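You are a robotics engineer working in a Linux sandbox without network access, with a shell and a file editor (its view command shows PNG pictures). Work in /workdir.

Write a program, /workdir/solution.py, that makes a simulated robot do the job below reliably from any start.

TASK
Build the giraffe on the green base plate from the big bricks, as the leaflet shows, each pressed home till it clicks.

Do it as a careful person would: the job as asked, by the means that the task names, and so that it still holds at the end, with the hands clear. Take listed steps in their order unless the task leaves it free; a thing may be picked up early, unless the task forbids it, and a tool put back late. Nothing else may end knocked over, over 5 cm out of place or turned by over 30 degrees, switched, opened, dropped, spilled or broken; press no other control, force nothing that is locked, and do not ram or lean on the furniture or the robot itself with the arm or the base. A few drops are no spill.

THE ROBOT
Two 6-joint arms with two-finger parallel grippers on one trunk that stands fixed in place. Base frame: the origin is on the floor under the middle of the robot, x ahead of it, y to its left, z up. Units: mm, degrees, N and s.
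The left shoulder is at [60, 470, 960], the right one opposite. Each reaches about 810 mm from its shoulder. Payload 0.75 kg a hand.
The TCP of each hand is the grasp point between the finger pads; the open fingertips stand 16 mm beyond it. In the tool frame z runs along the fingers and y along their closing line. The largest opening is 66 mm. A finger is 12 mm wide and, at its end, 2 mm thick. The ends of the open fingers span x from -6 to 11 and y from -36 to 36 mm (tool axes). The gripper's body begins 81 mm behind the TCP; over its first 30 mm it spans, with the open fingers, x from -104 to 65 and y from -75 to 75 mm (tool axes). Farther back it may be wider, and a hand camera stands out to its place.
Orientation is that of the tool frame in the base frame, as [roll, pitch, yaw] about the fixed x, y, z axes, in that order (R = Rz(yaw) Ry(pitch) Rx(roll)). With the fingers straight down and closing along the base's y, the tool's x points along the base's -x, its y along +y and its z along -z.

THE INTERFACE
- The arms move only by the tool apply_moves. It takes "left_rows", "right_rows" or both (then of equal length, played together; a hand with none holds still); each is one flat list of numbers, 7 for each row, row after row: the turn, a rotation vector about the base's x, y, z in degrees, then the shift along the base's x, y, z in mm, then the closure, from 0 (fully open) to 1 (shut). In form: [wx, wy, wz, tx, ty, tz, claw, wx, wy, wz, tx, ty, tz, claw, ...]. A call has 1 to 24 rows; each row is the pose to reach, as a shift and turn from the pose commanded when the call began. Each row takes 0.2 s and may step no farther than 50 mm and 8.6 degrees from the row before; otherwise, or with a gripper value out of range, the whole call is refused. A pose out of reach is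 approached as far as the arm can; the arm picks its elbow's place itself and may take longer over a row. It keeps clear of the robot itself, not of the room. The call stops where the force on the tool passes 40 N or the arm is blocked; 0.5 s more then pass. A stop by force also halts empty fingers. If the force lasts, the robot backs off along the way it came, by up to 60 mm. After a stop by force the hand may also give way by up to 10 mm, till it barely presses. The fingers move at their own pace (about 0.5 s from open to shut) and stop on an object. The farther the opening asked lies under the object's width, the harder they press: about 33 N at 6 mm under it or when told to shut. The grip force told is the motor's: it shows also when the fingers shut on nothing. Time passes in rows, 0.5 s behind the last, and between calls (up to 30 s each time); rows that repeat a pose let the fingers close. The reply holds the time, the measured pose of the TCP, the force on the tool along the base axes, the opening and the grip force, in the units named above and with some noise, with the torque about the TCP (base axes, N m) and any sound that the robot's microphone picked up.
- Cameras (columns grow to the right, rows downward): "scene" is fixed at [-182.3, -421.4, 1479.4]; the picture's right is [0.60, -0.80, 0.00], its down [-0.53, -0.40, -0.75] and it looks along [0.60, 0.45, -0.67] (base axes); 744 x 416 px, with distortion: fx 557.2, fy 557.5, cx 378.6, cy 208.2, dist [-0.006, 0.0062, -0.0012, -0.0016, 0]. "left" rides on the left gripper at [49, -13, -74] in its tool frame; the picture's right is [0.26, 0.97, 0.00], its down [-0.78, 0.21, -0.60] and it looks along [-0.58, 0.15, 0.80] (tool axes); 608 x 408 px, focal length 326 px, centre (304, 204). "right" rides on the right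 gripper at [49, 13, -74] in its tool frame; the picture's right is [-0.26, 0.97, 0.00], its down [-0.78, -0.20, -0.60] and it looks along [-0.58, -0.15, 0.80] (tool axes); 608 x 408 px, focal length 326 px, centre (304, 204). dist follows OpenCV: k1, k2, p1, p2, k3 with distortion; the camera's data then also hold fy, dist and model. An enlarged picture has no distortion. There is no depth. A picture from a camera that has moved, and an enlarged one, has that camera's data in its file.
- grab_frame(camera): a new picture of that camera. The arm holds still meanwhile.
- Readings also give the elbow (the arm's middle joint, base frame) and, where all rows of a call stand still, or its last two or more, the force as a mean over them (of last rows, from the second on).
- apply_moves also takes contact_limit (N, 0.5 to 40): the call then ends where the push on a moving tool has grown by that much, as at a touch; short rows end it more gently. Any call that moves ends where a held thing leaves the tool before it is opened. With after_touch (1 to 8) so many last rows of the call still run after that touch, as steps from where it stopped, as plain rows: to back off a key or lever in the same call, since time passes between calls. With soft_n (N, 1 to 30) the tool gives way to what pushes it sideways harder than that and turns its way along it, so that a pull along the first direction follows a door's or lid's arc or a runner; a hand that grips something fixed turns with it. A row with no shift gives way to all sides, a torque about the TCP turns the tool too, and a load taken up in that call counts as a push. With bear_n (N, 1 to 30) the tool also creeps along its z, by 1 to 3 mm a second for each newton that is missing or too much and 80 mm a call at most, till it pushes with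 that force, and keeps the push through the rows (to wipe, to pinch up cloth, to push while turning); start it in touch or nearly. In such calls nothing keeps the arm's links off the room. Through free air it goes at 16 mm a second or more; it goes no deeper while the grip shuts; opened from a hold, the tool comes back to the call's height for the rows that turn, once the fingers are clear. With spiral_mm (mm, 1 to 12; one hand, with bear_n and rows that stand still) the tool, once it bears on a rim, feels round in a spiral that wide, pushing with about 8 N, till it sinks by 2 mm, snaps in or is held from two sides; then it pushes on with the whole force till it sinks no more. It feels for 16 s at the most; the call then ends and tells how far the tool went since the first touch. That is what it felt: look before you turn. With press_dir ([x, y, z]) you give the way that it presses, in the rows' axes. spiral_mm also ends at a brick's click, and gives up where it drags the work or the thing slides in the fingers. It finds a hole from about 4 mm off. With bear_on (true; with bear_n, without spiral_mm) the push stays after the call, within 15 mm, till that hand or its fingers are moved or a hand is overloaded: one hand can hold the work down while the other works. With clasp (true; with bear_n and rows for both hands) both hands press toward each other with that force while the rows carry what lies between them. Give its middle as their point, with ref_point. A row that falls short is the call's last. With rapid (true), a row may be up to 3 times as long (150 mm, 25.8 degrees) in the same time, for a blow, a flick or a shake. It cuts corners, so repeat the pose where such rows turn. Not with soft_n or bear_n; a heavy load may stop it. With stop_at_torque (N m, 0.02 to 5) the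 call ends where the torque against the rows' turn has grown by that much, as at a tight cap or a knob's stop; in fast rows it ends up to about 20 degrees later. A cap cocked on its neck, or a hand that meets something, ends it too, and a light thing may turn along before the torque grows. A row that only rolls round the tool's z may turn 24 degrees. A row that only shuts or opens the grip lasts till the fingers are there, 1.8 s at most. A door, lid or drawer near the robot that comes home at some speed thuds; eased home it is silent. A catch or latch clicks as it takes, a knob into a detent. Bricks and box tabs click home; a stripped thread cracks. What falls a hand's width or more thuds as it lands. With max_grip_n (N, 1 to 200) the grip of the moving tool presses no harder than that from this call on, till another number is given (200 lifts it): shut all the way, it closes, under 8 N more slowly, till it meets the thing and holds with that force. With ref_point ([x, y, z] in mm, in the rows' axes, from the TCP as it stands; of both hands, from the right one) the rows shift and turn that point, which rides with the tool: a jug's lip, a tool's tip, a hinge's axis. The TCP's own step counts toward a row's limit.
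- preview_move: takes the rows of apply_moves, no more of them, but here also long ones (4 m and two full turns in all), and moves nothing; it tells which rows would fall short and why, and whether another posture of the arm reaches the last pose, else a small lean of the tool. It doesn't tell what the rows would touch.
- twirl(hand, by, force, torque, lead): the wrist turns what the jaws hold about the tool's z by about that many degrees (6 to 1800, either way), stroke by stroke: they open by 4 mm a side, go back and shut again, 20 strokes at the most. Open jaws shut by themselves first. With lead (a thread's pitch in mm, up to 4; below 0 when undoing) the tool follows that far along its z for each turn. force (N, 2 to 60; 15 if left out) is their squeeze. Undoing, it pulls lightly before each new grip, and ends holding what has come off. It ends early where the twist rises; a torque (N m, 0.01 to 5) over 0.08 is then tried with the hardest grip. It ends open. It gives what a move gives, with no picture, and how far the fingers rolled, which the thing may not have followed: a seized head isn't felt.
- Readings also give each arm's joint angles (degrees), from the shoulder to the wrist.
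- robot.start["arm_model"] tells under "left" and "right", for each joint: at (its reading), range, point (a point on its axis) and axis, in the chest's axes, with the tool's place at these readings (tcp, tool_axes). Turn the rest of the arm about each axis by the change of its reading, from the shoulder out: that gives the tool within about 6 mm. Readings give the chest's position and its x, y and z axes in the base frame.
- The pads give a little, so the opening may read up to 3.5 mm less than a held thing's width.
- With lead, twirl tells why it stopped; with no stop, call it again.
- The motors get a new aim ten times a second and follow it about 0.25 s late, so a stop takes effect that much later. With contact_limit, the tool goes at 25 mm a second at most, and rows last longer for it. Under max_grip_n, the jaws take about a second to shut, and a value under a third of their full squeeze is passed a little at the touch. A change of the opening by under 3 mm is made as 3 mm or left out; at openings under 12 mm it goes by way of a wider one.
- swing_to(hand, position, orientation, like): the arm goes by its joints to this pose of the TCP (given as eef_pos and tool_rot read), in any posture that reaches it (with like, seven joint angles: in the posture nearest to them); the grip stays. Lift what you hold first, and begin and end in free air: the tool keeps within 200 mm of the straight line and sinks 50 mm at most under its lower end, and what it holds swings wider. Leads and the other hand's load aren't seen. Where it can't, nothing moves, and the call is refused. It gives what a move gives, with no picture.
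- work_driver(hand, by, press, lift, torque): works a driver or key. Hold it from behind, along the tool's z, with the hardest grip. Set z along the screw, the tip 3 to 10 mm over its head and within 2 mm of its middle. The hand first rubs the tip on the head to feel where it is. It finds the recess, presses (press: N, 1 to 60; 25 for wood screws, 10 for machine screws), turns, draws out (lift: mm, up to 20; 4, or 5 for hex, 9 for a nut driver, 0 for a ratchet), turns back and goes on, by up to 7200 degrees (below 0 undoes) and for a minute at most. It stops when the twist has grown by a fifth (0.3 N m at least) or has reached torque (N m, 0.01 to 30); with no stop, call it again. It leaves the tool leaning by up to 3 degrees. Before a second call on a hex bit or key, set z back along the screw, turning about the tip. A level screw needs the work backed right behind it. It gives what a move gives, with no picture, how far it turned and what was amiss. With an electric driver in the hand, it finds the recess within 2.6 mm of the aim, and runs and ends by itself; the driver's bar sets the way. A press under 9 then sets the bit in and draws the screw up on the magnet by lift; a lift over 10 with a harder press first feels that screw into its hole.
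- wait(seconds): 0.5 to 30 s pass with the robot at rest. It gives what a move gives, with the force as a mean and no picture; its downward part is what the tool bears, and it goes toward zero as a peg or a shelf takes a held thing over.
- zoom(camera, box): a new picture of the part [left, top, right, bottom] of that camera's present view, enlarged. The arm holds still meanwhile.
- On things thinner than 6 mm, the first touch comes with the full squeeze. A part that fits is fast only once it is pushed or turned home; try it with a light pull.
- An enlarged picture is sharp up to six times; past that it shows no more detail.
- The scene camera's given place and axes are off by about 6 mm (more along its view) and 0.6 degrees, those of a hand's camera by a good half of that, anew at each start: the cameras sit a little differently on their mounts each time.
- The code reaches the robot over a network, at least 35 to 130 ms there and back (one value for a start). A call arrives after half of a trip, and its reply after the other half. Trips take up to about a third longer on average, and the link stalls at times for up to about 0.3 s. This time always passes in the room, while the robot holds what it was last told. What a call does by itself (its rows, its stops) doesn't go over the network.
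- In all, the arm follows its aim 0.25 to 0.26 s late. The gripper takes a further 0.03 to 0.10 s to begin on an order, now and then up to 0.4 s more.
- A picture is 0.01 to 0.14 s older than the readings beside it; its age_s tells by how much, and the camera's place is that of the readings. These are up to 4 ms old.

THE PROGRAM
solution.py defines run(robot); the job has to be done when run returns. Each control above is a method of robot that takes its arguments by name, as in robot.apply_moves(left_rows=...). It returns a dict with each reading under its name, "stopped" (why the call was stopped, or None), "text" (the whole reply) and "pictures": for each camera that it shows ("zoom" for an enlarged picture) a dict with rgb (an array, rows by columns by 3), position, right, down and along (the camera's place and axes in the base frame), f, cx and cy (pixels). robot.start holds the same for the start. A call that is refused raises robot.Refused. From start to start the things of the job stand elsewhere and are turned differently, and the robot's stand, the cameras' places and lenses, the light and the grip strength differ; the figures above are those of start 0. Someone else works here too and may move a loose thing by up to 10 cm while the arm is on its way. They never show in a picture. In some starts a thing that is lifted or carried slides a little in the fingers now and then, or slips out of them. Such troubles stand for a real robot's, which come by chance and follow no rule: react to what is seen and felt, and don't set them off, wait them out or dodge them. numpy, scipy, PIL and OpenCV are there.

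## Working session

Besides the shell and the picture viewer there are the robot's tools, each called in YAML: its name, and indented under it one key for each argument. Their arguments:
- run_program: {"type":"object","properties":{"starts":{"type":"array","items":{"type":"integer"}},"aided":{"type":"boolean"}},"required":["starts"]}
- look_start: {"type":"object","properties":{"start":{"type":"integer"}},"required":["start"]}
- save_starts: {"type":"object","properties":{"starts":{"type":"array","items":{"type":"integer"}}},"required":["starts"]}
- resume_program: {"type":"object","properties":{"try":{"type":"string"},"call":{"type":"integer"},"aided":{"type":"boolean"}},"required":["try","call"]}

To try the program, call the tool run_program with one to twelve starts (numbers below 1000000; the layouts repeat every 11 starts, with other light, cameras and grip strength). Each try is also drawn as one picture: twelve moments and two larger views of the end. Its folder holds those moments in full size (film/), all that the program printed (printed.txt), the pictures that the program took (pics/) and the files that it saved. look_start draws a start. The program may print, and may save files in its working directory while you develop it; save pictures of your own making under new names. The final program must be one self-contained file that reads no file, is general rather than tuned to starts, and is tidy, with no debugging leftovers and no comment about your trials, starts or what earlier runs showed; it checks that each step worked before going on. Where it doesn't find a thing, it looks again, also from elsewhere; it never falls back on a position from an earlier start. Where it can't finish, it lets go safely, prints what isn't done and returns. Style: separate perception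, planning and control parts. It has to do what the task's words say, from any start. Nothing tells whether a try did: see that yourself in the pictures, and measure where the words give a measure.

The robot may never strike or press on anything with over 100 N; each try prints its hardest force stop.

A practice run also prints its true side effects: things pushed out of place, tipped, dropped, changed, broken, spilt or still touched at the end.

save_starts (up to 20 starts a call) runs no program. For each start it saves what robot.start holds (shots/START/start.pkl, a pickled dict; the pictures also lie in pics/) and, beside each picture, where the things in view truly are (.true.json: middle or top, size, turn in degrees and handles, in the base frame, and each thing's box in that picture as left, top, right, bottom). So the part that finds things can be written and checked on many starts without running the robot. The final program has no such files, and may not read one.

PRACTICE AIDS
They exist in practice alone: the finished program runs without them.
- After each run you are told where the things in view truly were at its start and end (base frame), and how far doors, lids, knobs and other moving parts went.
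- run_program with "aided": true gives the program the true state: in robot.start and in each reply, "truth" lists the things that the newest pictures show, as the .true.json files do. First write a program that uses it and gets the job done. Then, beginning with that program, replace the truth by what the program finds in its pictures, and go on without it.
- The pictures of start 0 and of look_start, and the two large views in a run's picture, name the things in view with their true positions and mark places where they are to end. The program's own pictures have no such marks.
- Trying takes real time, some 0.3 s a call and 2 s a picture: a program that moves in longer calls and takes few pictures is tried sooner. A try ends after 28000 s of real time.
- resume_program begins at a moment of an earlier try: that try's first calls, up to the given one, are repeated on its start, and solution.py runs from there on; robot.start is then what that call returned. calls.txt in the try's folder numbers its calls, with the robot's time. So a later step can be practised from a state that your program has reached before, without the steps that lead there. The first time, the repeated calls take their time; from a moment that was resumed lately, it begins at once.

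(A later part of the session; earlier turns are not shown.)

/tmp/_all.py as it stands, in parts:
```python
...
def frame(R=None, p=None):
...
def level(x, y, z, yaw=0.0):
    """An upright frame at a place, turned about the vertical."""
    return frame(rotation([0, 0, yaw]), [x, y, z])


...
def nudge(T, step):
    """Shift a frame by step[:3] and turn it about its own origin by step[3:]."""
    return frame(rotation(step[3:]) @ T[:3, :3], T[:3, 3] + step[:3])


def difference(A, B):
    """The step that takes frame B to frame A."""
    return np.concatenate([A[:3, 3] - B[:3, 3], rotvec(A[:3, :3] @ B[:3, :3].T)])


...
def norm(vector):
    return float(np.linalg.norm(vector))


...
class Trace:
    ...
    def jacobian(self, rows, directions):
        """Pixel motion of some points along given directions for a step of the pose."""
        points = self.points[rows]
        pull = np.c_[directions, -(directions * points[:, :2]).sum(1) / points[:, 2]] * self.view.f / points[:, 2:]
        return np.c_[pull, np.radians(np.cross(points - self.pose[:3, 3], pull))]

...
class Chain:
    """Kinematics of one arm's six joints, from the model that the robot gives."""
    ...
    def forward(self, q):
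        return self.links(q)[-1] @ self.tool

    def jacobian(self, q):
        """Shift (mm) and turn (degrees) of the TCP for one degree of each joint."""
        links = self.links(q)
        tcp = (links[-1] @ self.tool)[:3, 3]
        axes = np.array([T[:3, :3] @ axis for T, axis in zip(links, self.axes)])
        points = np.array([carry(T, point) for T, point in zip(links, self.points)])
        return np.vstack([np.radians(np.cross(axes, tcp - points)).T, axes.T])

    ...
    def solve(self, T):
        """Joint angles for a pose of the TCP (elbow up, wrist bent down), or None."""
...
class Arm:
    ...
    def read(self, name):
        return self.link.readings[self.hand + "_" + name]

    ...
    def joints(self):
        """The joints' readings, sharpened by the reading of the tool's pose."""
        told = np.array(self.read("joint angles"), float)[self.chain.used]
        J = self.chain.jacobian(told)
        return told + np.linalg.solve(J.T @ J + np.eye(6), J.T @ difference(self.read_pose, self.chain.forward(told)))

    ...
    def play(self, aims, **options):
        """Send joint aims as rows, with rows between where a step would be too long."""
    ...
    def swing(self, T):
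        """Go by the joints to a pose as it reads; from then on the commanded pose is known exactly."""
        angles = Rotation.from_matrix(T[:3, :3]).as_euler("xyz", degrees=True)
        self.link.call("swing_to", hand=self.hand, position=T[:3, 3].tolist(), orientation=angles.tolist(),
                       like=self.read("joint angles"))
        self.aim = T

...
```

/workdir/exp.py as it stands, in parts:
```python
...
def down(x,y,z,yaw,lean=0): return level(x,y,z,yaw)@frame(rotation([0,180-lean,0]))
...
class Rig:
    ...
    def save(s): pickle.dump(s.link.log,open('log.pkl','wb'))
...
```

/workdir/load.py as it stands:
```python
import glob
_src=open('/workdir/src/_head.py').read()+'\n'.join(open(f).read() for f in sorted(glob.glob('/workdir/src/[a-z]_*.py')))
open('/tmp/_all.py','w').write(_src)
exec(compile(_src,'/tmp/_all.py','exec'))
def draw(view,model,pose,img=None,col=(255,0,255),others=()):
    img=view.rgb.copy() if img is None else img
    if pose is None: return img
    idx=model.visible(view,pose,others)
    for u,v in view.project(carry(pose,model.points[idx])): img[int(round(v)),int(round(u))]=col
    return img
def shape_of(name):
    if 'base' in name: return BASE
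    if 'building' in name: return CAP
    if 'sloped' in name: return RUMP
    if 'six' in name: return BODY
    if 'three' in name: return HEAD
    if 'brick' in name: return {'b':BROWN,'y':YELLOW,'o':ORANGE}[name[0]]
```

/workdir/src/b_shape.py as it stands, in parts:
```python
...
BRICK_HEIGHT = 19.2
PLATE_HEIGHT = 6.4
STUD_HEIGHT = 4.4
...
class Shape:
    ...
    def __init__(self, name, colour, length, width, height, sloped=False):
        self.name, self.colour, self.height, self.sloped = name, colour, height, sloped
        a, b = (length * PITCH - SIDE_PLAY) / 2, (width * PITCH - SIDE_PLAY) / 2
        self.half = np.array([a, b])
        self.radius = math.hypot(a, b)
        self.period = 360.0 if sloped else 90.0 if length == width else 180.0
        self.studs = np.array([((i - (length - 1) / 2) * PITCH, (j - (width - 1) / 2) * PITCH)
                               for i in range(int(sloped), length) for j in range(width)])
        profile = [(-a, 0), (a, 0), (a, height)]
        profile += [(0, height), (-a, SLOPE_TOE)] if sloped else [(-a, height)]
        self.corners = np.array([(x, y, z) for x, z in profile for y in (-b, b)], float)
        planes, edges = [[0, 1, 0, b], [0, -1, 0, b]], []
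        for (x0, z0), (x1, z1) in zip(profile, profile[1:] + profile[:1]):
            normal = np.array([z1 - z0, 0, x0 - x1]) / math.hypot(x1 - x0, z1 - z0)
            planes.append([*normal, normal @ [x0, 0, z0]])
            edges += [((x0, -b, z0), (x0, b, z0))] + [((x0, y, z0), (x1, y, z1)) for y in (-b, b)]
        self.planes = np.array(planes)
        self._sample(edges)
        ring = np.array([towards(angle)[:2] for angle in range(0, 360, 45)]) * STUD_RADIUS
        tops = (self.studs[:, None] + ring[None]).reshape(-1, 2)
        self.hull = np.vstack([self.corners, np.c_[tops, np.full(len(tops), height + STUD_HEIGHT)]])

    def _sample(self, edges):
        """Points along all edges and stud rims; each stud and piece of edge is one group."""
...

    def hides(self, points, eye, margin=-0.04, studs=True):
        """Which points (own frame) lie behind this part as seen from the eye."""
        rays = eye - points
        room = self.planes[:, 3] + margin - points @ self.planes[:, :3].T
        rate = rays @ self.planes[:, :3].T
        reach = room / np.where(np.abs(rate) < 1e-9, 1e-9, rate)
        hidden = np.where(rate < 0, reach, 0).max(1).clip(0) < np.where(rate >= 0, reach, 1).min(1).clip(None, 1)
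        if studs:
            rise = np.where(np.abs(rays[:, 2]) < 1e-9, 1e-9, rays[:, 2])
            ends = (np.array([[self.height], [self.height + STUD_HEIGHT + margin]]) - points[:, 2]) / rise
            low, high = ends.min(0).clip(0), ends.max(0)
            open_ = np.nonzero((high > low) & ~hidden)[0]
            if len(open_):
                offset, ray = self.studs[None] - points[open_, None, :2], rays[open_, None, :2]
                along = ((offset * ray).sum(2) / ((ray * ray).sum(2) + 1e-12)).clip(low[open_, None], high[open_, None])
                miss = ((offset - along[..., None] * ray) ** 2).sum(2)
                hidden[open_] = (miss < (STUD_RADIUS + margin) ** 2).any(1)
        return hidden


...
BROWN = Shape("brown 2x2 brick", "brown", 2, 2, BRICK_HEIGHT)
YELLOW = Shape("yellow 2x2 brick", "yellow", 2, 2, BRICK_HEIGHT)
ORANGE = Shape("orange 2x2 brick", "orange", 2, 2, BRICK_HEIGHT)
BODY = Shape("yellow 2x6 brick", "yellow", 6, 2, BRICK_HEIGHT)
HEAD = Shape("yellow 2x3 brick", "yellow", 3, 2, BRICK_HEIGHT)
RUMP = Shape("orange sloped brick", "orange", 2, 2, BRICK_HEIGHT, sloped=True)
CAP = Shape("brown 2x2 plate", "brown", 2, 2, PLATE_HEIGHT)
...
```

```bash
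cd /workdir && cat > t14.py <<'E'
from exp import *
log=pickle.load(open('runs/013_start1/log.pkl','rb'))
class L: pass
link=L(); link.readings=log[0][2]; ch=Chain(log[0][2],'left'); a=Arm(link,'left',ch,lambda:np.zeros(6))
aim=a.read_pose
eul=lambda T:Rotation.from_matrix(T[:3,:3]).as_euler('xyz',degrees=True)%360
for n,kw,r in log[1:]:
    link.readings=r
    if n=='swing_to': aim=frame(Rotation.from_euler('xyz',kw['orientation'],degrees=True).as_matrix(),kw['position'])
    elif 'left_rows' in kw: x=np.array(kw['left_rows'][-7:]); aim=nudge(aim,np.r_[x[3:6],x[:3]])
    else: continue
    q=a.joints.copy()
    for _ in range(4): q[:3]+=np.linalg.solve(ch.jacobian(q)[:3,:3],aim[:3,3]-ch.forward(q)[:3,3])
    w=np.r_[a.read('ft_force'),a.read('torque')]; J=ch.jacobian(q); tau=np.degrees(J[:3]).T@w[:3]/1000+J[3:].T@w[3:]
    print(aim[:3,3],eul(aim),'true',eul(ch.forward(q)),'err',difference(ch.forward(q),aim)[3:],'lag',(q-a.joints)[:3],'tau',tau)
E
python t14.py
```

```text
[400. 150. 960.] [180.   0. 180.] true [179.84 359.61 180.12] err [0.16 0.39 0.12] lag [-0.06 -0.22 -1.23] tau [-0.17  0.69  1.78 -0.03  1.09  0.06]
[400.77 126.92 834.49] [180.63   0.43 199.91] true [180.31   0.31 199.53] err [ 0.26  0.23 -0.39] lag [ 0.19 -0.44 -0.36] tau [-0.07 -0.25  0.25 -0.    0.33  0.  ]
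[401.96 125.72 834.52] [181.06   0.64 199.92] true [181.     0.48 199.67] err [ 0.    0.17 -0.25] lag [ 0.15 -0.61 -0.22] tau [ 0.36 -0.55 -0.42  0.04 -0.05 -0.05]
[401.52 125.29 834.52] [181.14   0.48 200.01] true [181.     0.62 199.57] err [ 0.18 -0.09 -0.44] lag [ 0.26 -0.64 -0.18] tau [ 0.13 -0.41 -0.21  0.05  0.07 -0.03]
[400.89 125.93 834.5 ] [180.9    0.37 200.01] true [181.01   0.34 199.84] err [-0.12 -0.01 -0.17] lag [ 0.15 -0.68 -0.12] tau [ 0.13 -0.76 -0.74  0.04 -0.27 -0.  ]
[400.42 126.4  831.99] [180.63   0.24 200.01] true [180.7    0.16 199.89] err [-0.09  0.05 -0.12] lag [ 0.08 -0.47 -0.22] tau [ 0.29 -0.36  0.15  0.11  0.26 -0.01]
[401.14 125.68 832.  ] [180.9    0.37 200.01] true [180.86   0.34 199.85] err [ 0.03  0.04 -0.16] lag [ 0.16 -0.45 -0.31] tau [ 0.33 -0.91 -0.71  0.14 -0.15 -0.02]
[400.41 124.94 832.  ] [181.02   0.09 200.18] true [180.85   0.35 199.82] err [ 0.25 -0.19 -0.35] lag [ 0.29 -0.54 -0.32] tau [ 0.16 -0.77 -0.21  0.02  0.16 -0.05]
[401.43 123.92 832.03] [181.4    0.27 200.18] true [181.16   0.3  200.  ] err [ 0.23  0.05 -0.17] lag [ 0.2  -0.49 -0.47] tau [ 0.03 -0.09  0.61 -0.02  0.47  0.01]
[401.95 123.39 834.91] [181.71   0.41 200.18] true [181.72   0.37 200.18] err [-0.02  0.03 -0.01] lag [ 0.11 -0.97 -0.23] tau [-0.13 -0.14 -0.53 -0.07 -0.32 -0.01]
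[400.9  124.44 834.87] [181.32   0.23 200.18] true [181.49   0.39 200.03] err [-0.1  -0.21 -0.15] lag [ 0.2  -1.1  -0.09] tau [ 0.03 -0.19 -0.94 -0.01 -0.65 -0.04]
[401.45 124.99 834.86] [181.23   0.43 200.06] true [181.44   0.39 200.11] err [-0.22 -0.03  0.05] lag [ 0.11 -1.06 -0.17] tau [-0.43 -0.1  -0.3  -0.1  -0.21  0.02]
[401.94 124.51 834.88] [181.4    0.52 200.06] true [181.5    0.41 200.11] err [-0.13  0.06  0.05] lag [ 0.11 -0.98 -0.32] tau [-0.08 -0.74 -0.76 -0.04 -0.3  -0.03]
[402.38 124.06 837.35] [181.67   0.64 200.06] true [181.55   0.63 200.07] err [0.11 0.04 0.01] lag [ 0.13 -1.18 -0.54] tau [ 0.19  0.15 -0.16  0.08 -0.16 -0.02]
[401.79 124.66 837.33] [181.45   0.54 200.06] true [181.48   0.61 200.06] err [-0.01 -0.08  0.01] lag [ 0.14 -1.3  -0.32] tau [-0.42 -0.28 -1.04 -0.16 -0.59 -0.  ]
[402.68 125.54 837.33] [181.3    0.87 199.86] true [181.41   0.78 200.04] err [-0.13  0.05  0.18] lag [ 0.05 -1.27 -0.36] tau [-0.48 -0.06 -0.06 -0.1  -0.06  0.07]
[403.46 124.75 837.36] [181.59   1.   199.87] true [181.4    0.77 200.04] err [0.09 0.28 0.18] lag [ 0.06 -1.08 -0.69] tau [-0.13  0.4   0.85  0.04  0.4   0.03]
[404.19 124.01 841.56] [182.03   1.21 199.87] true [182.07   1.09 200.04] err [-0.07  0.1   0.16] lag [ 0.07 -1.7  -0.45] tau [-0.02 -0.1  -1.01 -0.07 -0.68 -0.05]
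[403.2  125.01 841.5 ] [181.67   1.04 199.87] true [182.     1.06 200.04] err [-0.31 -0.14  0.17] lag [ 0.06 -1.89 -0.2 ] tau [-0.32 -0.06 -1.73 -0.06 -1.2   0.04]
[402.47 124.28 841.5 ] [181.79   0.77 200.03] true [181.62   0.74 199.99] err [ 0.16  0.08 -0.03] lag [ 0.14 -1.57 -0.75] tau [ 0.15  0.96  0.77  0.01  0.12 -0.01]
[401.96 124.79 841.48] [181.61   0.68 200.02] true [181.57   0.71 200.  ] err [ 0.04 -0.01 -0.02] lag [ 0.14 -1.64 -0.58] tau [-0.01  0.74  0.34 -0.03 -0.09 -0.02]
[402.66 124.09 845.63] [182.05   0.88 200.03] true [181.91   0.86 200.02] err [ 0.12  0.07 -0.  ] lag [ 0.1  -1.99 -0.69] tau [-0.    1.17  0.57 -0.08 -0.09 -0.03]
[403.13 123.62 845.66] [182.22   0.96 200.03] true [182.11   0.95 200.03] err [ 0.1   0.06 -0.  ] lag [ 0.11 -1.95 -0.65] tau [ 0.53  0.88 -0.18  0.19 -0.44 -0.02]
[402.34 122.83 845.66] [182.36   0.67 200.2 ] true [182.33   0.62 200.28] err [0.01 0.06 0.08] lag [ 0.11 -1.94 -0.56] tau [ 0.35  0.96 -0.24  0.08 -0.49  0.02]
[403.23 121.93 845.72] [182.69   0.82 200.21] true [182.81   0.76 200.25] err [-0.13  0.02  0.04] lag [ 0.07 -1.85 -0.42] tau [-0.04  0.62 -0.71 -0.02 -0.73 -0.01]
[402.56 122.61 841.71] [182.26   0.62 200.2 ] true [182.26   0.7  200.29] err [ 0.03 -0.07  0.08] lag [ 0.11 -1.32 -0.47] tau [ 0.31  0.33  0.06  0.11 -0.09  0.03]
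[403.39 121.78 841.76] [182.57   0.76 200.21] true [182.49   0.6  200.17] err [ 0.01  0.18 -0.04] lag [ 0.04 -1.21 -0.68] tau [-0.45  0.15 -0.23 -0.13 -0.19  0.03]
[404.05 122.44 841.75] [182.45   1.01 200.06] true [182.5    0.94 199.98] err [-0.07  0.06 -0.09] lag [ 0.07 -1.3  -0.51] tau [ 0.04  0.21  0.06 -0.01 -0.   -0.04]
[404.97 121.52 841.82] [182.79   1.17 200.07] true [182.72   1.03 199.99] err [ 0.02  0.16 -0.08] lag [ 0.04 -1.2  -0.61] tau [-0.19  0.16  0.66 -0.09  0.46 -0.01]
[405.61 120.87 845.66] [183.2    1.36 200.08] true [183.51   1.32 200.09] err [-0.3  -0.08  0.  ] lag [ 0.04 -1.86 -0.22] tau [-0.15  0.27 -1.45 -0.06 -1.1  -0.  ]
[406.2  120.28 845.71] [183.42   1.46 200.09] true [183.58   1.35 200.1 ] err [-0.19  0.04  0.  ] lag [ 0.03 -1.75 -0.42] tau [ 0.42  0.02 -1.06  0.15 -0.79 -0.01]
[405.26 119.34 845.72] [183.58   1.1  200.29] true [183.59   1.36 199.94] err [ 0.09 -0.24 -0.35] lag [ 0.19 -1.73 -0.43] tau [-0.27  1.   -0.07 -0.14 -0.44 -0.05]
[404.45 120.15 845.65] [183.29   0.96 200.28] true [183.32   1.11 200.02] err [ 0.02 -0.15 -0.26] lag [ 0.11 -1.72 -0.42] tau [ 0.12  0.6  -0.58 -0.01 -0.69 -0.03]
[403.86 120.74 842.11] [182.91   0.79 200.28] true [182.93   0.74 200.17] err [-0.03  0.04 -0.11] lag [ 0.05 -1.24 -0.53] tau [-0.15  0.27  0.6  -0.07  0.31  0.02]
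[404.94 119.67 842.19] [183.31   0.97 200.29] true [183.13   0.79 200.24] err [ 0.1   0.24 -0.04] lag [ 0.05 -1.08 -0.71] tau [ 0.19  0.78  1.4   0.04  0.69 -0.  ]
[405.76 120.49 842.18] [183.16   1.29 200.11] true [183.03   1.06 200.11] err [0.05 0.26 0.  ] lag [ 0.   -1.12 -0.64] tau [-0.38  0.24  0.45 -0.12  0.28  0.  ]
[405.23 121.03 842.14] [182.97   1.2  200.1 ] true [183.02   1.04 200.11] err [-0.1   0.13  0.01] lag [ 0.   -1.22 -0.42] tau [-0.14  0.3  -0.12 -0.02 -0.17  0.  ]
[404.6  121.67 838.45] [182.57   1.02 200.09] true [182.62   1.08 199.92] err [-0.03 -0.08 -0.18] lag [ 0.09 -0.84 -0.32] tau [-0.02 -0.23 -0.29 -0.01 -0.09 -0.05]
[405.03 121.23 838.49] [182.74   1.09 200.1 ] true [182.71   1.12 199.93] err [ 0.03 -0.02 -0.17] lag [ 0.08 -0.78 -0.46] tau [-0.07 -0.55 -0.42 -0.01 -0.06 -0.04]
[405.99 122.17 838.49] [182.57   1.45 199.88] true [182.75   1.12 200.09] err [-0.28  0.25  0.2 ] lag [-0.07 -0.82 -0.4 ] tau [ 0.09 -0.54 -0.94  0.03 -0.44 -0.02]
[404.87 123.31 838.41] [182.15   1.26 199.88] true [182.5    1.23 199.9 ] err [-0.33 -0.09  0.02] lag [ 0.01 -1.   -0.3 ] tau [ 0.16  0.01 -0.44  0.15 -0.36  0.05]
[404.4  123.79 835.72] [181.87   1.13 199.87] true [181.94   1.1  199.78] err [-0.08  0.   -0.09] lag [ 0.03 -0.53 -0.58] tau [-0.32  0.37  1.09 -0.09  0.62  0.01]
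[404.02 124.16 835.7 ] [181.73   1.06 199.87] true [181.89   1.12 199.76] err [-0.14 -0.11 -0.11] lag [ 0.04 -0.61 -0.45] tau [ 0.42 -0.23  0.52  0.15  0.52  0.  ]
[404.83 124.96 835.71] [181.59   1.37 199.69] true [181.83   1.18 199.83] err [-0.29  0.1   0.13] lag [-0.04 -0.66 -0.48] tau [ 0.02  0.49  1.36 -0.01  0.75 -0.02]
[405.91 123.86 835.77] [181.99   1.55 199.69] true [181.98   1.38 199.69] err [-0.05  0.16  0.  ] lag [ 0.02 -0.57 -0.66] tau [ 0.19  0.04  1.13  0.08  0.82 -0.02]
[405.53 124.25 833.65] [181.77   1.45 199.69] true [181.82   1.38 199.61] err [-0.07  0.04 -0.08] lag [ 0.01 -0.6  -0.54] tau [ 0.02  0.44  1.52  0.05  0.89 -0.02]
[406.44 123.32 833.7 ] [182.11   1.6  199.69] true [182.     1.66 199.44] err [ 0.11 -0.02 -0.25] lag [ 0.1  -0.67 -0.58] tau [-0.17 -0.31  0.63 -0.08  0.58 -0.04]
[407.36 124.22 833.72] [181.94   1.95 199.48] true [182.04   1.67 199.6 ] err [-0.18  0.23  0.11] lag [-0.06 -0.68 -0.57] tau [-0.07  0.1   0.74  0.06  0.52  0.03]
[406.87 124.72 833.69] [181.76   1.86 199.48] true [181.86   1.66 199.55] err [-0.17  0.15  0.07] lag [-0.03 -0.72 -0.49] tau [-0.45 -0.46  0.25 -0.13  0.32  0.03]
[406.37 125.23 830.97] [181.47   1.72 199.47] true [181.61   1.58 199.51] err [-0.17  0.09  0.03] lag [ 0.01 -0.43 -0.45] tau [-0.02 -0.55 -0.09  0.02  0.17  0.02]
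```

```bash
cd /workdir && cat > solution.py <<'E'
import sys; sys.path.insert(0,'/workdir')
from exp import *
def run(robot):
    r=Rig(robot); h='left'; a=r.arms[h]; sys.stdout=open('out.txt','w'); rng=np.random.default_rng(1)
    try:
        r.arms['right'].go(down(300,-350,1020,0)); a.swing(down(400,150,960,0)); a.go(down(400,130,830,20))
        a.play([a.joints+a.middle]*3)
        E=np.eye(6)
        for mode,dith in(('hold',0*E[1]),('J2 .3',.3*E[1]),('J2 .1',.1*E[1]),('J6 2',2*E[5]),('J5 1',1*E[4]),('decay',None)):
            print(mode); L=[]
            for k in range(16):
                j=(4,3)[k%2]; d=np.zeros(6); d[j]=rng.choice([-1,1])*rng.uniform(0.15,0.5)
                q=a.joints; aim=a.aimed_joints+d
                if dith is None: a.play([aim+(E[3]+E[4])*x for x in(1.6,-1.2,.9,-.7,.5,-.35,.2,-.1,0,0)])
                else: a.play([aim+dith,aim-dith]*4+[aim]*2)
                L.append(a.aimed_joints-a.joints); print(j,f'{d[j]:.2f}','moved',a.joints-q,'lag',L[-1],'F',a.read('ft_force'))
            print('std',mode,np.std(L,0),np.mean(L,0))
    finally: r.save(); sys.stdout.flush()
E
```

```text
(no output)
```

run_program:
  starts: [1]

```text
start 1: the program crashed; ended at 0 s after 0 calls; force stops 0; side effects: none; picture: runs/014_start1/film.png
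truly, at the start (base frame, mm): green base plate middle [294.0, 68.0, 735.0], turned 32.0 degrees; brown two-by-two brick middle [479.0, 140.0, 742.0], turned -58.0 degrees; brown two-by-two brick middle [344.0, -156.0, 742.0], turned -91.0 degrees; yellow two-by-two brick middle [463.0, -109.0, 742.0], turned 77.0 degrees; yellow two-by-two brick middle [402.0, 213.0, 742.0], turned -99.0 degrees; yellow two-by-six brick middle [461.0, 239.0, 742.0], turned 84.0 degrees; orange two-by-two sloped brick middle [440.0, 8.0, 742.0], turned -69.0 degrees; orange two-by-two brick middle [413.0, 138.0, 742.0], turned -101.0 degrees; yellow two-by-two brick middle [494.0, -204.0, 742.0], turned 111.0 degrees; orange two-by-two brick middle [525.0, -120.0, 742.0], turned 76.0 degrees; yellow two-by-three brick middle [525.0, -38.0, 742.0], turned 108.0 degrees; brown two-by-two building plate middle [398.0, 277.0, 735.0], turned 55.0 degrees; electric cross screwdriver middle [368.0, 389.0, 889.0], turned 0.0 degrees; way bar (green end pushed in: it drives in; red: o middle [368.0, 384.0, 838.0], slid to 5.0 (shut -5.0, open 5.0); cross screwdriver middle [451.0, 390.0, 831.0], turned 0.0 degrees; electric cross screwdriver shaft middle [368.0, 390.0, 785.0], turned to -0.0 degrees (shut 0.0, open 360.0)
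truly, at the end (base frame, mm): green base plate middle [294.0, 68.0, 735.0], turned 32.0 degrees; brown two-by-two brick middle [479.0, 140.0, 742.0], turned -58.0 degrees; brown two-by-two brick middle [344.0, -156.0, 742.0], turned -91.0 degrees; yellow two-by-two brick middle [463.0, -109.0, 742.0], turned 77.0 degrees; yellow two-by-two brick middle [402.0, 213.0, 742.0], turned -99.0 degrees; yellow two-by-six brick middle [461.0, 239.0, 742.0], turned 84.0 degrees; orange two-by-two sloped brick middle [440.0, 8.0, 742.0], turned -69.0 degrees; orange two-by-two brick middle [413.0, 138.0, 742.0], turned -101.0 degrees; yellow two-by-two brick middle [494.0, -204.0, 742.0], turned 111.0 degrees; orange two-by-two brick middle [525.0, -120.0, 742.0], turned 76.0 degrees; yellow two-by-three brick middle [525.0, -38.0, 742.0], turned 108.0 degrees; brown two-by-two building plate middle [398.0, 277.0, 735.0], turned 55.0 degrees; electric cross screwdriver middle [368.0, 389.0, 889.0], turned 0.0 degrees; way bar (green end pushed in: it drives in; red: o middle [368.0, 384.0, 838.0], slid to 5.0 (shut -5.0, open 5.0); cross screwdriver middle [451.0, 390.0, 831.0], turned 0.0 degrees; electric cross screwdriver shaft middle [368.0, 390.0, 785.0], turned to -0.0 degrees (shut 0.0, open 360.0)
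truly, parts that move: way bar (green end pushed in: it drives in; red: o slides from -5 (shut) to 5 (open) mm: 5 at the start, 5 to 5 on the way, 5 at the end; electric cross screwdriver shaft turns from 0 (shut) to 360 (open) degrees: -0 at the start, -0 to -0 on the way, -0 at the end
Traceback (most recent call last):
  File "solution.py", line 4, in run
    r=Rig(robot); h='left'; a=r.arms[h]; sys.stdout=open('out.txt','w'); rng=np.random.default_rng(1)
  File "/workdir/exp.py", line 20, in __init__
    for t in robot.start['truth']:
             ~~~~~~~~~~~^^^^^^^^^
KeyError: 'truth'
```

```bash
cd /workdir && cat runs/014*/out.txt; cat runs/014*/printed.txt | tail -5
```

```text
    r=Rig(robot); h='left'; a=r.arms[h]; sys.stdout=open('out.txt','w'); rng=np.random.default_rng(1)
  File "/workdir/exp.py", line 20, in __init__
    for t in robot.start['truth']:
             ~~~~~~~~~~~^^^^^^^^^
KeyError: 'truth'cat: 'runs/014*/out.txt': No such file or directory
```

run_program:
  starts: [1]
  aided: true

```text
start 1: the program ran to its end; ended at 253 s after 100 calls; force stops 0; side effects: none; picture: runs/015_start1/film.png
truly, at the start (base frame, mm): green base plate middle [294.0, 68.0, 735.0], turned 32.0 degrees; brown two-by-two brick middle [479.0, 140.0, 742.0], turned -58.0 degrees; brown two-by-two brick middle [344.0, -156.0, 742.0], turned -91.0 degrees; yellow two-by-two brick middle [463.0, -109.0, 742.0], turned 77.0 degrees; yellow two-by-two brick middle [402.0, 213.0, 742.0], turned -99.0 degrees; yellow two-by-six brick middle [461.0, 239.0, 742.0], turned 84.0 degrees; orange two-by-two sloped brick middle [440.0, 8.0, 742.0], turned -69.0 degrees; orange two-by-two brick middle [413.0, 138.0, 742.0], turned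 -101.0 degrees; yellow two-by-two brick middle [494.0, -204.0, 742.0], turned 111.0 degrees; orange two-by-two brick middle [525.0, -120.0, 742.0], turned 76.0 degrees; yellow two-by-three brick middle [525.0, -38.0, 742.0], turned 108.0 degrees; brown two-by-two building plate middle [398.0, 277.0, 735.0], turned 55.0 degrees; electric cross screwdriver middle [368.0, 389.0, 889.0], turned 0.0 degrees; way bar (green end pushed in: it drives in; red: o middle [368.0, 384.0, 838.0], slid to 5.0 (shut -5.0, open 5.0); cross screwdriver middle [451.0, 390.0, 831.0], turned 0.0 degrees; electric cross screwdriver shaft middle [368.0, 390.0, 785.0], turned to -0.0 degrees (shut 0.0, open 360.0)
truly, at the end (base frame, mm): green base plate middle [294.0, 68.0, 735.0], turned 32.0 degrees; brown two-by-two brick middle [479.0, 140.0, 742.0], turned -58.0 degrees; brown two-by-two brick middle [344.0, -156.0, 742.0], turned -91.0 degrees; yellow two-by-two brick middle [463.0, -109.0, 742.0], turned 77.0 degrees; yellow two-by-two brick middle [402.0, 213.0, 742.0], turned -99.0 degrees; yellow two-by-six brick middle [461.0, 239.0, 742.0], turned 84.0 degrees; orange two-by-two sloped brick middle [440.0, 8.0, 742.0], turned -69.0 degrees; orange two-by-two brick middle [413.0, 138.0, 742.0], turned -101.0 degrees; yellow two-by-two brick middle [494.0, -204.0, 742.0], turned 111.0 degrees; orange two-by-two brick middle [525.0, -120.0, 742.0], turned 76.0 degrees; yellow two-by-three brick middle [525.0, -38.0, 742.0], turned 108.0 degrees; brown two-by-two building plate middle [398.0, 277.0, 735.0], turned 55.0 degrees; way bar (green end pushed in: it drives in; red: o middle [368.0, 384.0, 838.0], slid to 5.0 (shut -5.0, open 5.0); cross screwdriver middle [451.0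, 390.0, 831.0], turned 0.0 degrees; electric cross screwdriver shaft middle [368.0, 390.0, 785.0], turned to -0.0 degrees (shut 0.0, open 360.0); tool block middle [410.0, 390.0, 765.0], turned 0.0 degrees
truly, parts that move: way bar (green end pushed in: it drives in; red: o slides from -5 (shut) to 5 (open) mm: 5 at the start, 5 to 5 on the way, 5 at the end; electric cross screwdriver shaft turns from 0 (shut) to 360 (open) degrees: -0 at the start, -0 to -0 on the way, -0 at the end
```

```bash
cd /workdir && grep std runs/015*/out.txt; grep -A16 -E '^(J2 .3|decay)' runs/015*/out.txt
```

```text
std hold [0.02 0.04 0.05 0.17 0.17 0.07] [-0.03 -1.14 -0.48  0.01  0.04 -0.02]
std J2 .3 [0.01 0.02 0.08 0.1  0.18 0.06] [ 0.02 -1.08 -0.46 -0.04 -0.11  0.05]
std J2 .1 [0.01 0.02 0.06 0.1  0.23 0.05] [ 0.03 -1.04 -0.48 -0.08  0.06  0.12]
std J6 2 [0.01 0.02 0.07 0.1  0.2  0.19] [ 0.04 -1.01 -0.51 -0.03  0.05  0.4 ]
std J5 1 [0.01 0.02 0.09 0.08 0.17 0.1 ] [ 0.05 -0.97 -0.52 -0.02  0.23  0.15]
std decay [0.01 0.02 0.12 0.11 0.2  0.08] [ 0.07 -0.95 -0.6  -0.01  0.1   0.13]
J2 .3
4 0.40 moved [ 0.   -0.03 -0.03 -0.14  0.64 -0.01] lag [ 0.01 -1.09 -0.35 -0.2  -0.41 -0.05] F [-1.3, 2.7, 0.0]
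3 0.34 moved [-0.02 -0.01 -0.01  0.23 -0.29 -0.07] lag [ 0.03 -1.08 -0.34 -0.09 -0.12  0.01] F [0.8, -0.6, 0.1]
4 0.21 moved [ 0.01  0.03  0.23 -0.04 -0.12 -0.04] lag [ 0.02 -1.11 -0.57 -0.05  0.2   0.05] F [0.6, -1.3, 1.1]
3 -0.49 moved [-0.   -0.03 -0.01 -0.34  0.38  0.03] lag [ 0.02 -1.08 -0.56 -0.2  -0.18  0.02] F [-1.8, 0.9, 0.0]
4 -0.19 moved [-0.   -0.   -0.04 -0.32 -0.34 -0.02] lag [ 0.03 -1.08 -0.52  0.12 -0.03  0.04] F [-1.1, 1.1, -0.5]
3 0.37 moved [-0.01 -0.01 -0.04  0.4   0.19 -0.  ] lag [ 0.04 -1.07 -0.48  0.08 -0.22  0.05] F [-1.9, 0.8, 0.5]
4 -0.36 moved [ 0.    0.03 -0.04  0.09 -0.36 -0.02] lag [ 0.03 -1.1  -0.45 -0.   -0.23  0.07] F [-2.3, 1.0, 0.3]
3 0.47 moved [ 0.04 -0.04  0.02  0.44 -0.27  0.06] lag [-0.01 -1.07 -0.47  0.03  0.04  0.  ] F [-0.9, -0.9, 0.3]
4 -0.34 moved [-0.05  0.03 -0.03  0.05 -0.33 -0.04] lag [ 0.04 -1.1  -0.44 -0.02  0.03  0.04] F [0.8, -0.5, -0.9]
3 -0.31 moved [ 0.04 -0.02 -0.03 -0.16  0.34  0.01] lag [ 0.   -1.08 -0.41 -0.16 -0.31  0.03] F [-1.6, 1.8, -0.7]
4 -0.37 moved [-0.03 -0.01 -0.01 -0.25 -0.83  0.09] lag [ 0.03 -1.06 -0.4   0.08  0.14 -0.06] F [1.8, -1.3, 0.4]
3 -0.45 moved [ 0.01  0.02 -0.08 -0.3   0.54 -0.22] lag [ 0.02 -1.08 -0.32 -0.07 -0.4   0.16] F [-0.8, 1.3, -0.4]
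4 -0.24 moved [ 0.01 -0.01  0.16  0.02 -0.55  0.05] lag [ 0.02 -1.07 -0.48 -0.08 -0.09  0.11] F [0.6, -0.2, -0.8]
3 0.44 moved [-0.01 -0.02  0.06  0.4  -0.06  0.1 ] lag [ 0.02 -1.05 -0.54 -0.04 -0.03  0.01] F [-0.3, 0.3, 0.8]
4 0.33 moved [-0.01  0.   -0.04  0.09  0.49 -0.12] lag [ 0.03 -1.05 -0.5  -0.13 -0.19  0.14] F [-0.9, 1.6, 0.1]
3 0.41 moved [-0.    0.03  0.    0.22 -0.29 -0.01] lag [ 0.03 -1.09 -0.51  0.06  0.1   0.14] F [-0.9, 0.0, -0.4]
--
decay
4 -0.44 moved [ 0.01 -0.01  0.03 -0.04 -0.42 -0.04] lag [ 0.04 -0.95 -0.45  0.06  0.26  0.33] F [2.1, -1.7, 0.9]
3 0.40 moved [-0.03  0.01 -0.01  0.46  0.29  0.18] lag [ 0.07 -0.96 -0.44 -0.   -0.03  0.16] F [-1.0, 1.7, 0.7]
4 0.31 moved [-0.01  0.02 -0.02  0.04  0.32 -0.01] lag [ 0.07 -0.98 -0.42 -0.04 -0.04  0.17] F [0.7, -0.2, 0.5]
3 -0.28 moved [ 0.01 -0.04  0.07 -0.51  0.02  0.03] lag [ 0.06 -0.94 -0.5   0.19 -0.07  0.14] F [0.4, -0.9, -0.2]
4 -0.22 moved [-0.03  0.01  0.02  0.17 -0.3  -0.11] lag [ 0.09 -0.95 -0.52  0.02  0.01  0.25] F [1.8, -0.3, -0.4]
3 -0.25 moved [ 0.02  0.01  0.02 -0.09 -0.18  0.08] lag [ 0.06 -0.96 -0.54 -0.15  0.18  0.16] F [3.4, -2.6, 0.5]
4 -0.26 moved [ 0.    0.02 -0.06 -0.2   0.05  0.05] lag [ 0.06 -0.98 -0.48  0.05 -0.12  0.11] F [-3.4, 3.1, -0.3]
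3 -0.35 moved [-0.01 -0.03  0.3  -0.37 -0.61 -0.01] lag [ 0.07 -0.95 -0.78  0.08  0.48  0.13] F [2.4, -2.4, -0.4]
4 -0.42 moved [-0.    0.02 -0.08  0.25  0.12 -0.02] lag [ 0.08 -0.97 -0.71 -0.18 -0.06  0.14] F [-0.7, 1.6, -0.8]
3 0.43 moved [ 0.   -0.02  0.05  0.24 -0.41  0.04] lag [ 0.08 -0.95 -0.76  0.01  0.34  0.11] F [0.8, -0.2, -0.1]
4 0.36 moved [ 0.01 -0.01 -0.05  0.18  0.83 -0.03] lag [ 0.07 -0.94 -0.71 -0.16 -0.12  0.14] F [-1.4, 2.6, 0.9]
3 0.47 moved [ 0.01  0.03 -0.01  0.33 -0.42  0.12] lag [ 0.06 -0.96 -0.7  -0.02  0.3   0.02] F [1.5, -1.9, -0.4]
4 0.33 moved [-0.   -0.04 -0.01  0.06  0.78 -0.01] lag [ 0.07 -0.92 -0.69 -0.08 -0.15  0.03] F [-1.1, 0.5, -0.5]
3 0.18 moved [ 0.01  0.03 -0.04  0.22 -0.29  0.  ] lag [ 0.05 -0.94 -0.65 -0.13  0.14  0.03] F [0.1, -1.4, -0.1]
4 -0.22 moved [-0.    0.01 -0.05 -0.08 -0.5  -0.09] lag [ 0.06 -0.96 -0.6  -0.05  0.41  0.12] F [1.7, -1.6, 0.8]
3 -0.20 moved [-0.   -0.03  0.04 -0.42  0.36  0.  ] lag [ 0.06 -0.93 -0.64  0.18  0.05  0.11] F [0.3, -0.3, -0.1]
```

```bash
cd /workdir && cat > t15.py <<'E'
from exp import *
import json,glob
st=pickle.load(open('shots/0/start.pkl','rb'))
ch=Chain(st,'left'); print(ch.limits, ch.shoulder, ch.upper,ch.fore,ch.hand)
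for z in (752,758,796,870,930,1000):
    for lean in (0,15,30,42):
        out=[]
        for lim in (63.5,66):
            best=0
            for r in range(300,800,2):
                q=ch.solve(down(60+r*.7071,470-r*.7071,z,-45,lean))
                if q is not None and q[1]<=lim and q[2]>=22: best=r; qq=q
            out.append(best)
        print(z,lean,out,qq)
for i in range(11):
    items={}
    for f in glob.glob(f'shots/{i}/pics/*.true.json')+glob.glob(f'shots/{i+11}/pics/*.true.json'):
        d=json.load(open(f))
        for t in (d if isinstance(d,list) else d['things']):
            if not shape_of(t['name']) and 'size' in t: items[t['name']]=t
    print(i,[(n[:14],t['centre'],t['yaw']) for n,t in items.items() if any(k in n for k in('leaf','screwdr','block')) and t['centre'][1]<560])
print([t for t in items.values() if 'leaf' in t['name']])
E
python t15.py
```

```text
[[-175.  175.]
 [-104.   70.]
 [   2.  178.]
 [-175.  175.]
 [-105.  126.]
 [-175.  175.]] [ 59.9 470.1 959.9] 305.8705935522406 300.0647596769737 199.75720262358504
752 0 [580, 588] [45.   65.81 39.02  0.   75.2  -0.05]
752 15 [630, 638] [45.   65.87 40.22  0.   58.92 -0.05]
752 30 [670, 680] [45.   65.99 44.    0.   40.03 -0.05]
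752 42 [692, 702] [45.   65.55 49.99  0.   22.48 -0.05]
758 0 [582, 588] [45.   65.2  39.06  0.   75.77 -0.05]
758 15 [632, 638] [45.   65.24 40.32  0.   59.46 -0.05]
758 30 [674, 682] [45.   65.95 42.86  0.   41.21 -0.05]
758 42 [696, 706] [45.   65.89 48.01  0.   24.11 -0.05]
796 0 [590, 596] [45.   65.7  30.68  0.   83.65 -0.05]
796 15 [642, 646] [45.   65.25 32.87  0.   66.89 -0.05]
796 30 [686, 692] [45.   65.85 35.55  0.   48.63 -0.05]
796 42 [712, 720] [45.   65.94 40.19  0.   31.89 -0.05]
870 0 [592, 592] [45.   62.   23.88  0.   94.15 -0.05]
870 15 [644, 644] [45.   61.91 25.35  0.   77.76 -0.05]
870 30 [694, 696] [45.   64.39 24.25  0.   61.38 -0.05]
870 42 [726, 730] [45.   64.79 28.14  0.   45.09 -0.05]
930 0 [578, 578] [ 45.    56.42  23.3    0.   100.31  -0.05]
930 15 [632, 632] [45.   57.4  22.69  0.   84.93 -0.05]
930 30 [684, 684] [45.   58.16 25.05  0.   66.81 -0.05]
930 42 [724, 724] [45.   61.17 23.85  0.   53.   -0.05]
1000 0 [552, 552] [ 45.    48.81  24.31   0.   106.9   -0.05]
1000 15 [606, 606] [45.   49.05 25.21  0.   90.77 -0.05]
1000 30 [664, 664] [45.   52.65 22.2   0.   75.18 -0.05]
1000 42 [706, 706] [45.   54.7  23.02  0.   60.3  -0.05]
0 [('electric cross', [368.0, 389.0, 889.0], 0.0), ('cross screwdri', [451.0, 390.0, 831.0], 0.0), ('leaflet', [668.0, 126.0, 863.0], -94.0)]
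1 [('electric cross', [368.0, 389.0, 889.0], 0.0), ('cross screwdri', [451.0, 390.0, 831.0], 0.0)]
2 [('electric cross', [418.0, 439.0, 889.0], 0.0), ('cross screwdri', [501.0, 440.0, 831.0], 0.0)]
3 [('electric cross', [418.0, 389.0, 889.0], 0.0), ('cross screwdri', [501.0, 390.0, 831.0], 0.0), ('tool block', [460.0, 390.0, 765.0], 0.0)]
4 [('electric cross', [418.0, 489.0, 889.0], 0.0), ('cross screwdri', [501.0, 490.0, 831.0], 0.0)]
5 [('electric cross', [468.0, 339.0, 889.0], 0.0), ('cross screwdri', [551.0, 340.0, 831.0], 0.0), ('tool block', [510.0, 340.0, 765.0], 0.0)]
6 [('electric cross', [418.0, 489.0, 889.0], 0.0), ('cross screwdri', [501.0, 490.0, 831.0], 0.0)]
7 [('electric cross', [418.0, 439.0, 889.0], 0.0), ('cross screwdri', [501.0, 440.0, 831.0], 0.0)]
8 [('electric cross', [418.0, 489.0, 889.0], 0.0), ('cross screwdri', [501.0, 490.0, 831.0], 0.0)]
9 [('electric cross', [368.0, 389.0, 889.0], 0.0), ('cross screwdri', [451.0, 390.0, 831.0], 0.0)]
10 [('electric cross', [368.0, 389.0, 889.0], 0.0), ('cross screwdri', [451.0, 390.0, 831.0], 0.0), ('tool block', [410.0, 390.0, 765.0], 0.0)]
[]
```

```bash
cd /workdir && python - <<'E'
import re
s=open('src/b_shape.py').read()
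s=s.replace('''    def hides(self, points, eye''','''    def width(self, turn):
        """The width between fingers that are turned by a number of right angles from its y axis."""
        return 2 * self.half[1 - round(turn / 90) % 2]

    def distance(self, points):
        """How far points of its own frame lie from the box round it (below zero inside)."""
        top = (self.height + STUD_HEIGHT) / 2
        beyond = np.abs(points - [0, 0, top]) - [*self.half, top]
        return np.linalg.norm(beyond.clip(0), axis=-1) + beyond.max(-1).clip(None, 0)

    def hides(self, points, eye''')
s=s.replace('''        self.hull = np.vstack([self.corners, np.c_[tops, np.full(len(tops), height + STUD_HEIGHT)]])
''','''        self.hull = np.vstack([self.corners, np.c_[tops, np.full(len(tops), height + STUD_HEIGHT)]])
        self.foot = np.array([(x, y, 0) for x in np.linspace(-a, a, length + 1) for y in np.linspace(-b, b, width + 1)])
''')
s=s.rstrip('\n')+'''

LEAFLET = [(shape, level(x, 0, PLATE_HEIGHT + layer * BRICK_HEIGHT)) for shape, x, layer in (
    (BROWN, -32, 0), (BROWN, 32, 0), (YELLOW, -32, 1), (YELLOW, 32, 1), (BODY, 0, 2), (RUMP, -32, 3),
    (ORANGE, 32, 3), (YELLOW, 32, 4), (ORANGE, 32, 5), (HEAD, 40, 6), (CAP, 32, 7))]

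'''
open('src/b_shape.py','w').write(s)
E
git init -q 2>/dev/null; printf 'runs\nshots\npics\nstart0\n__pycache__\n' > .gitignore; git add -A >/dev/null 2>&1; git commit -qm base >/dev/null 2>&1; echo ok
```

```text
ok
```

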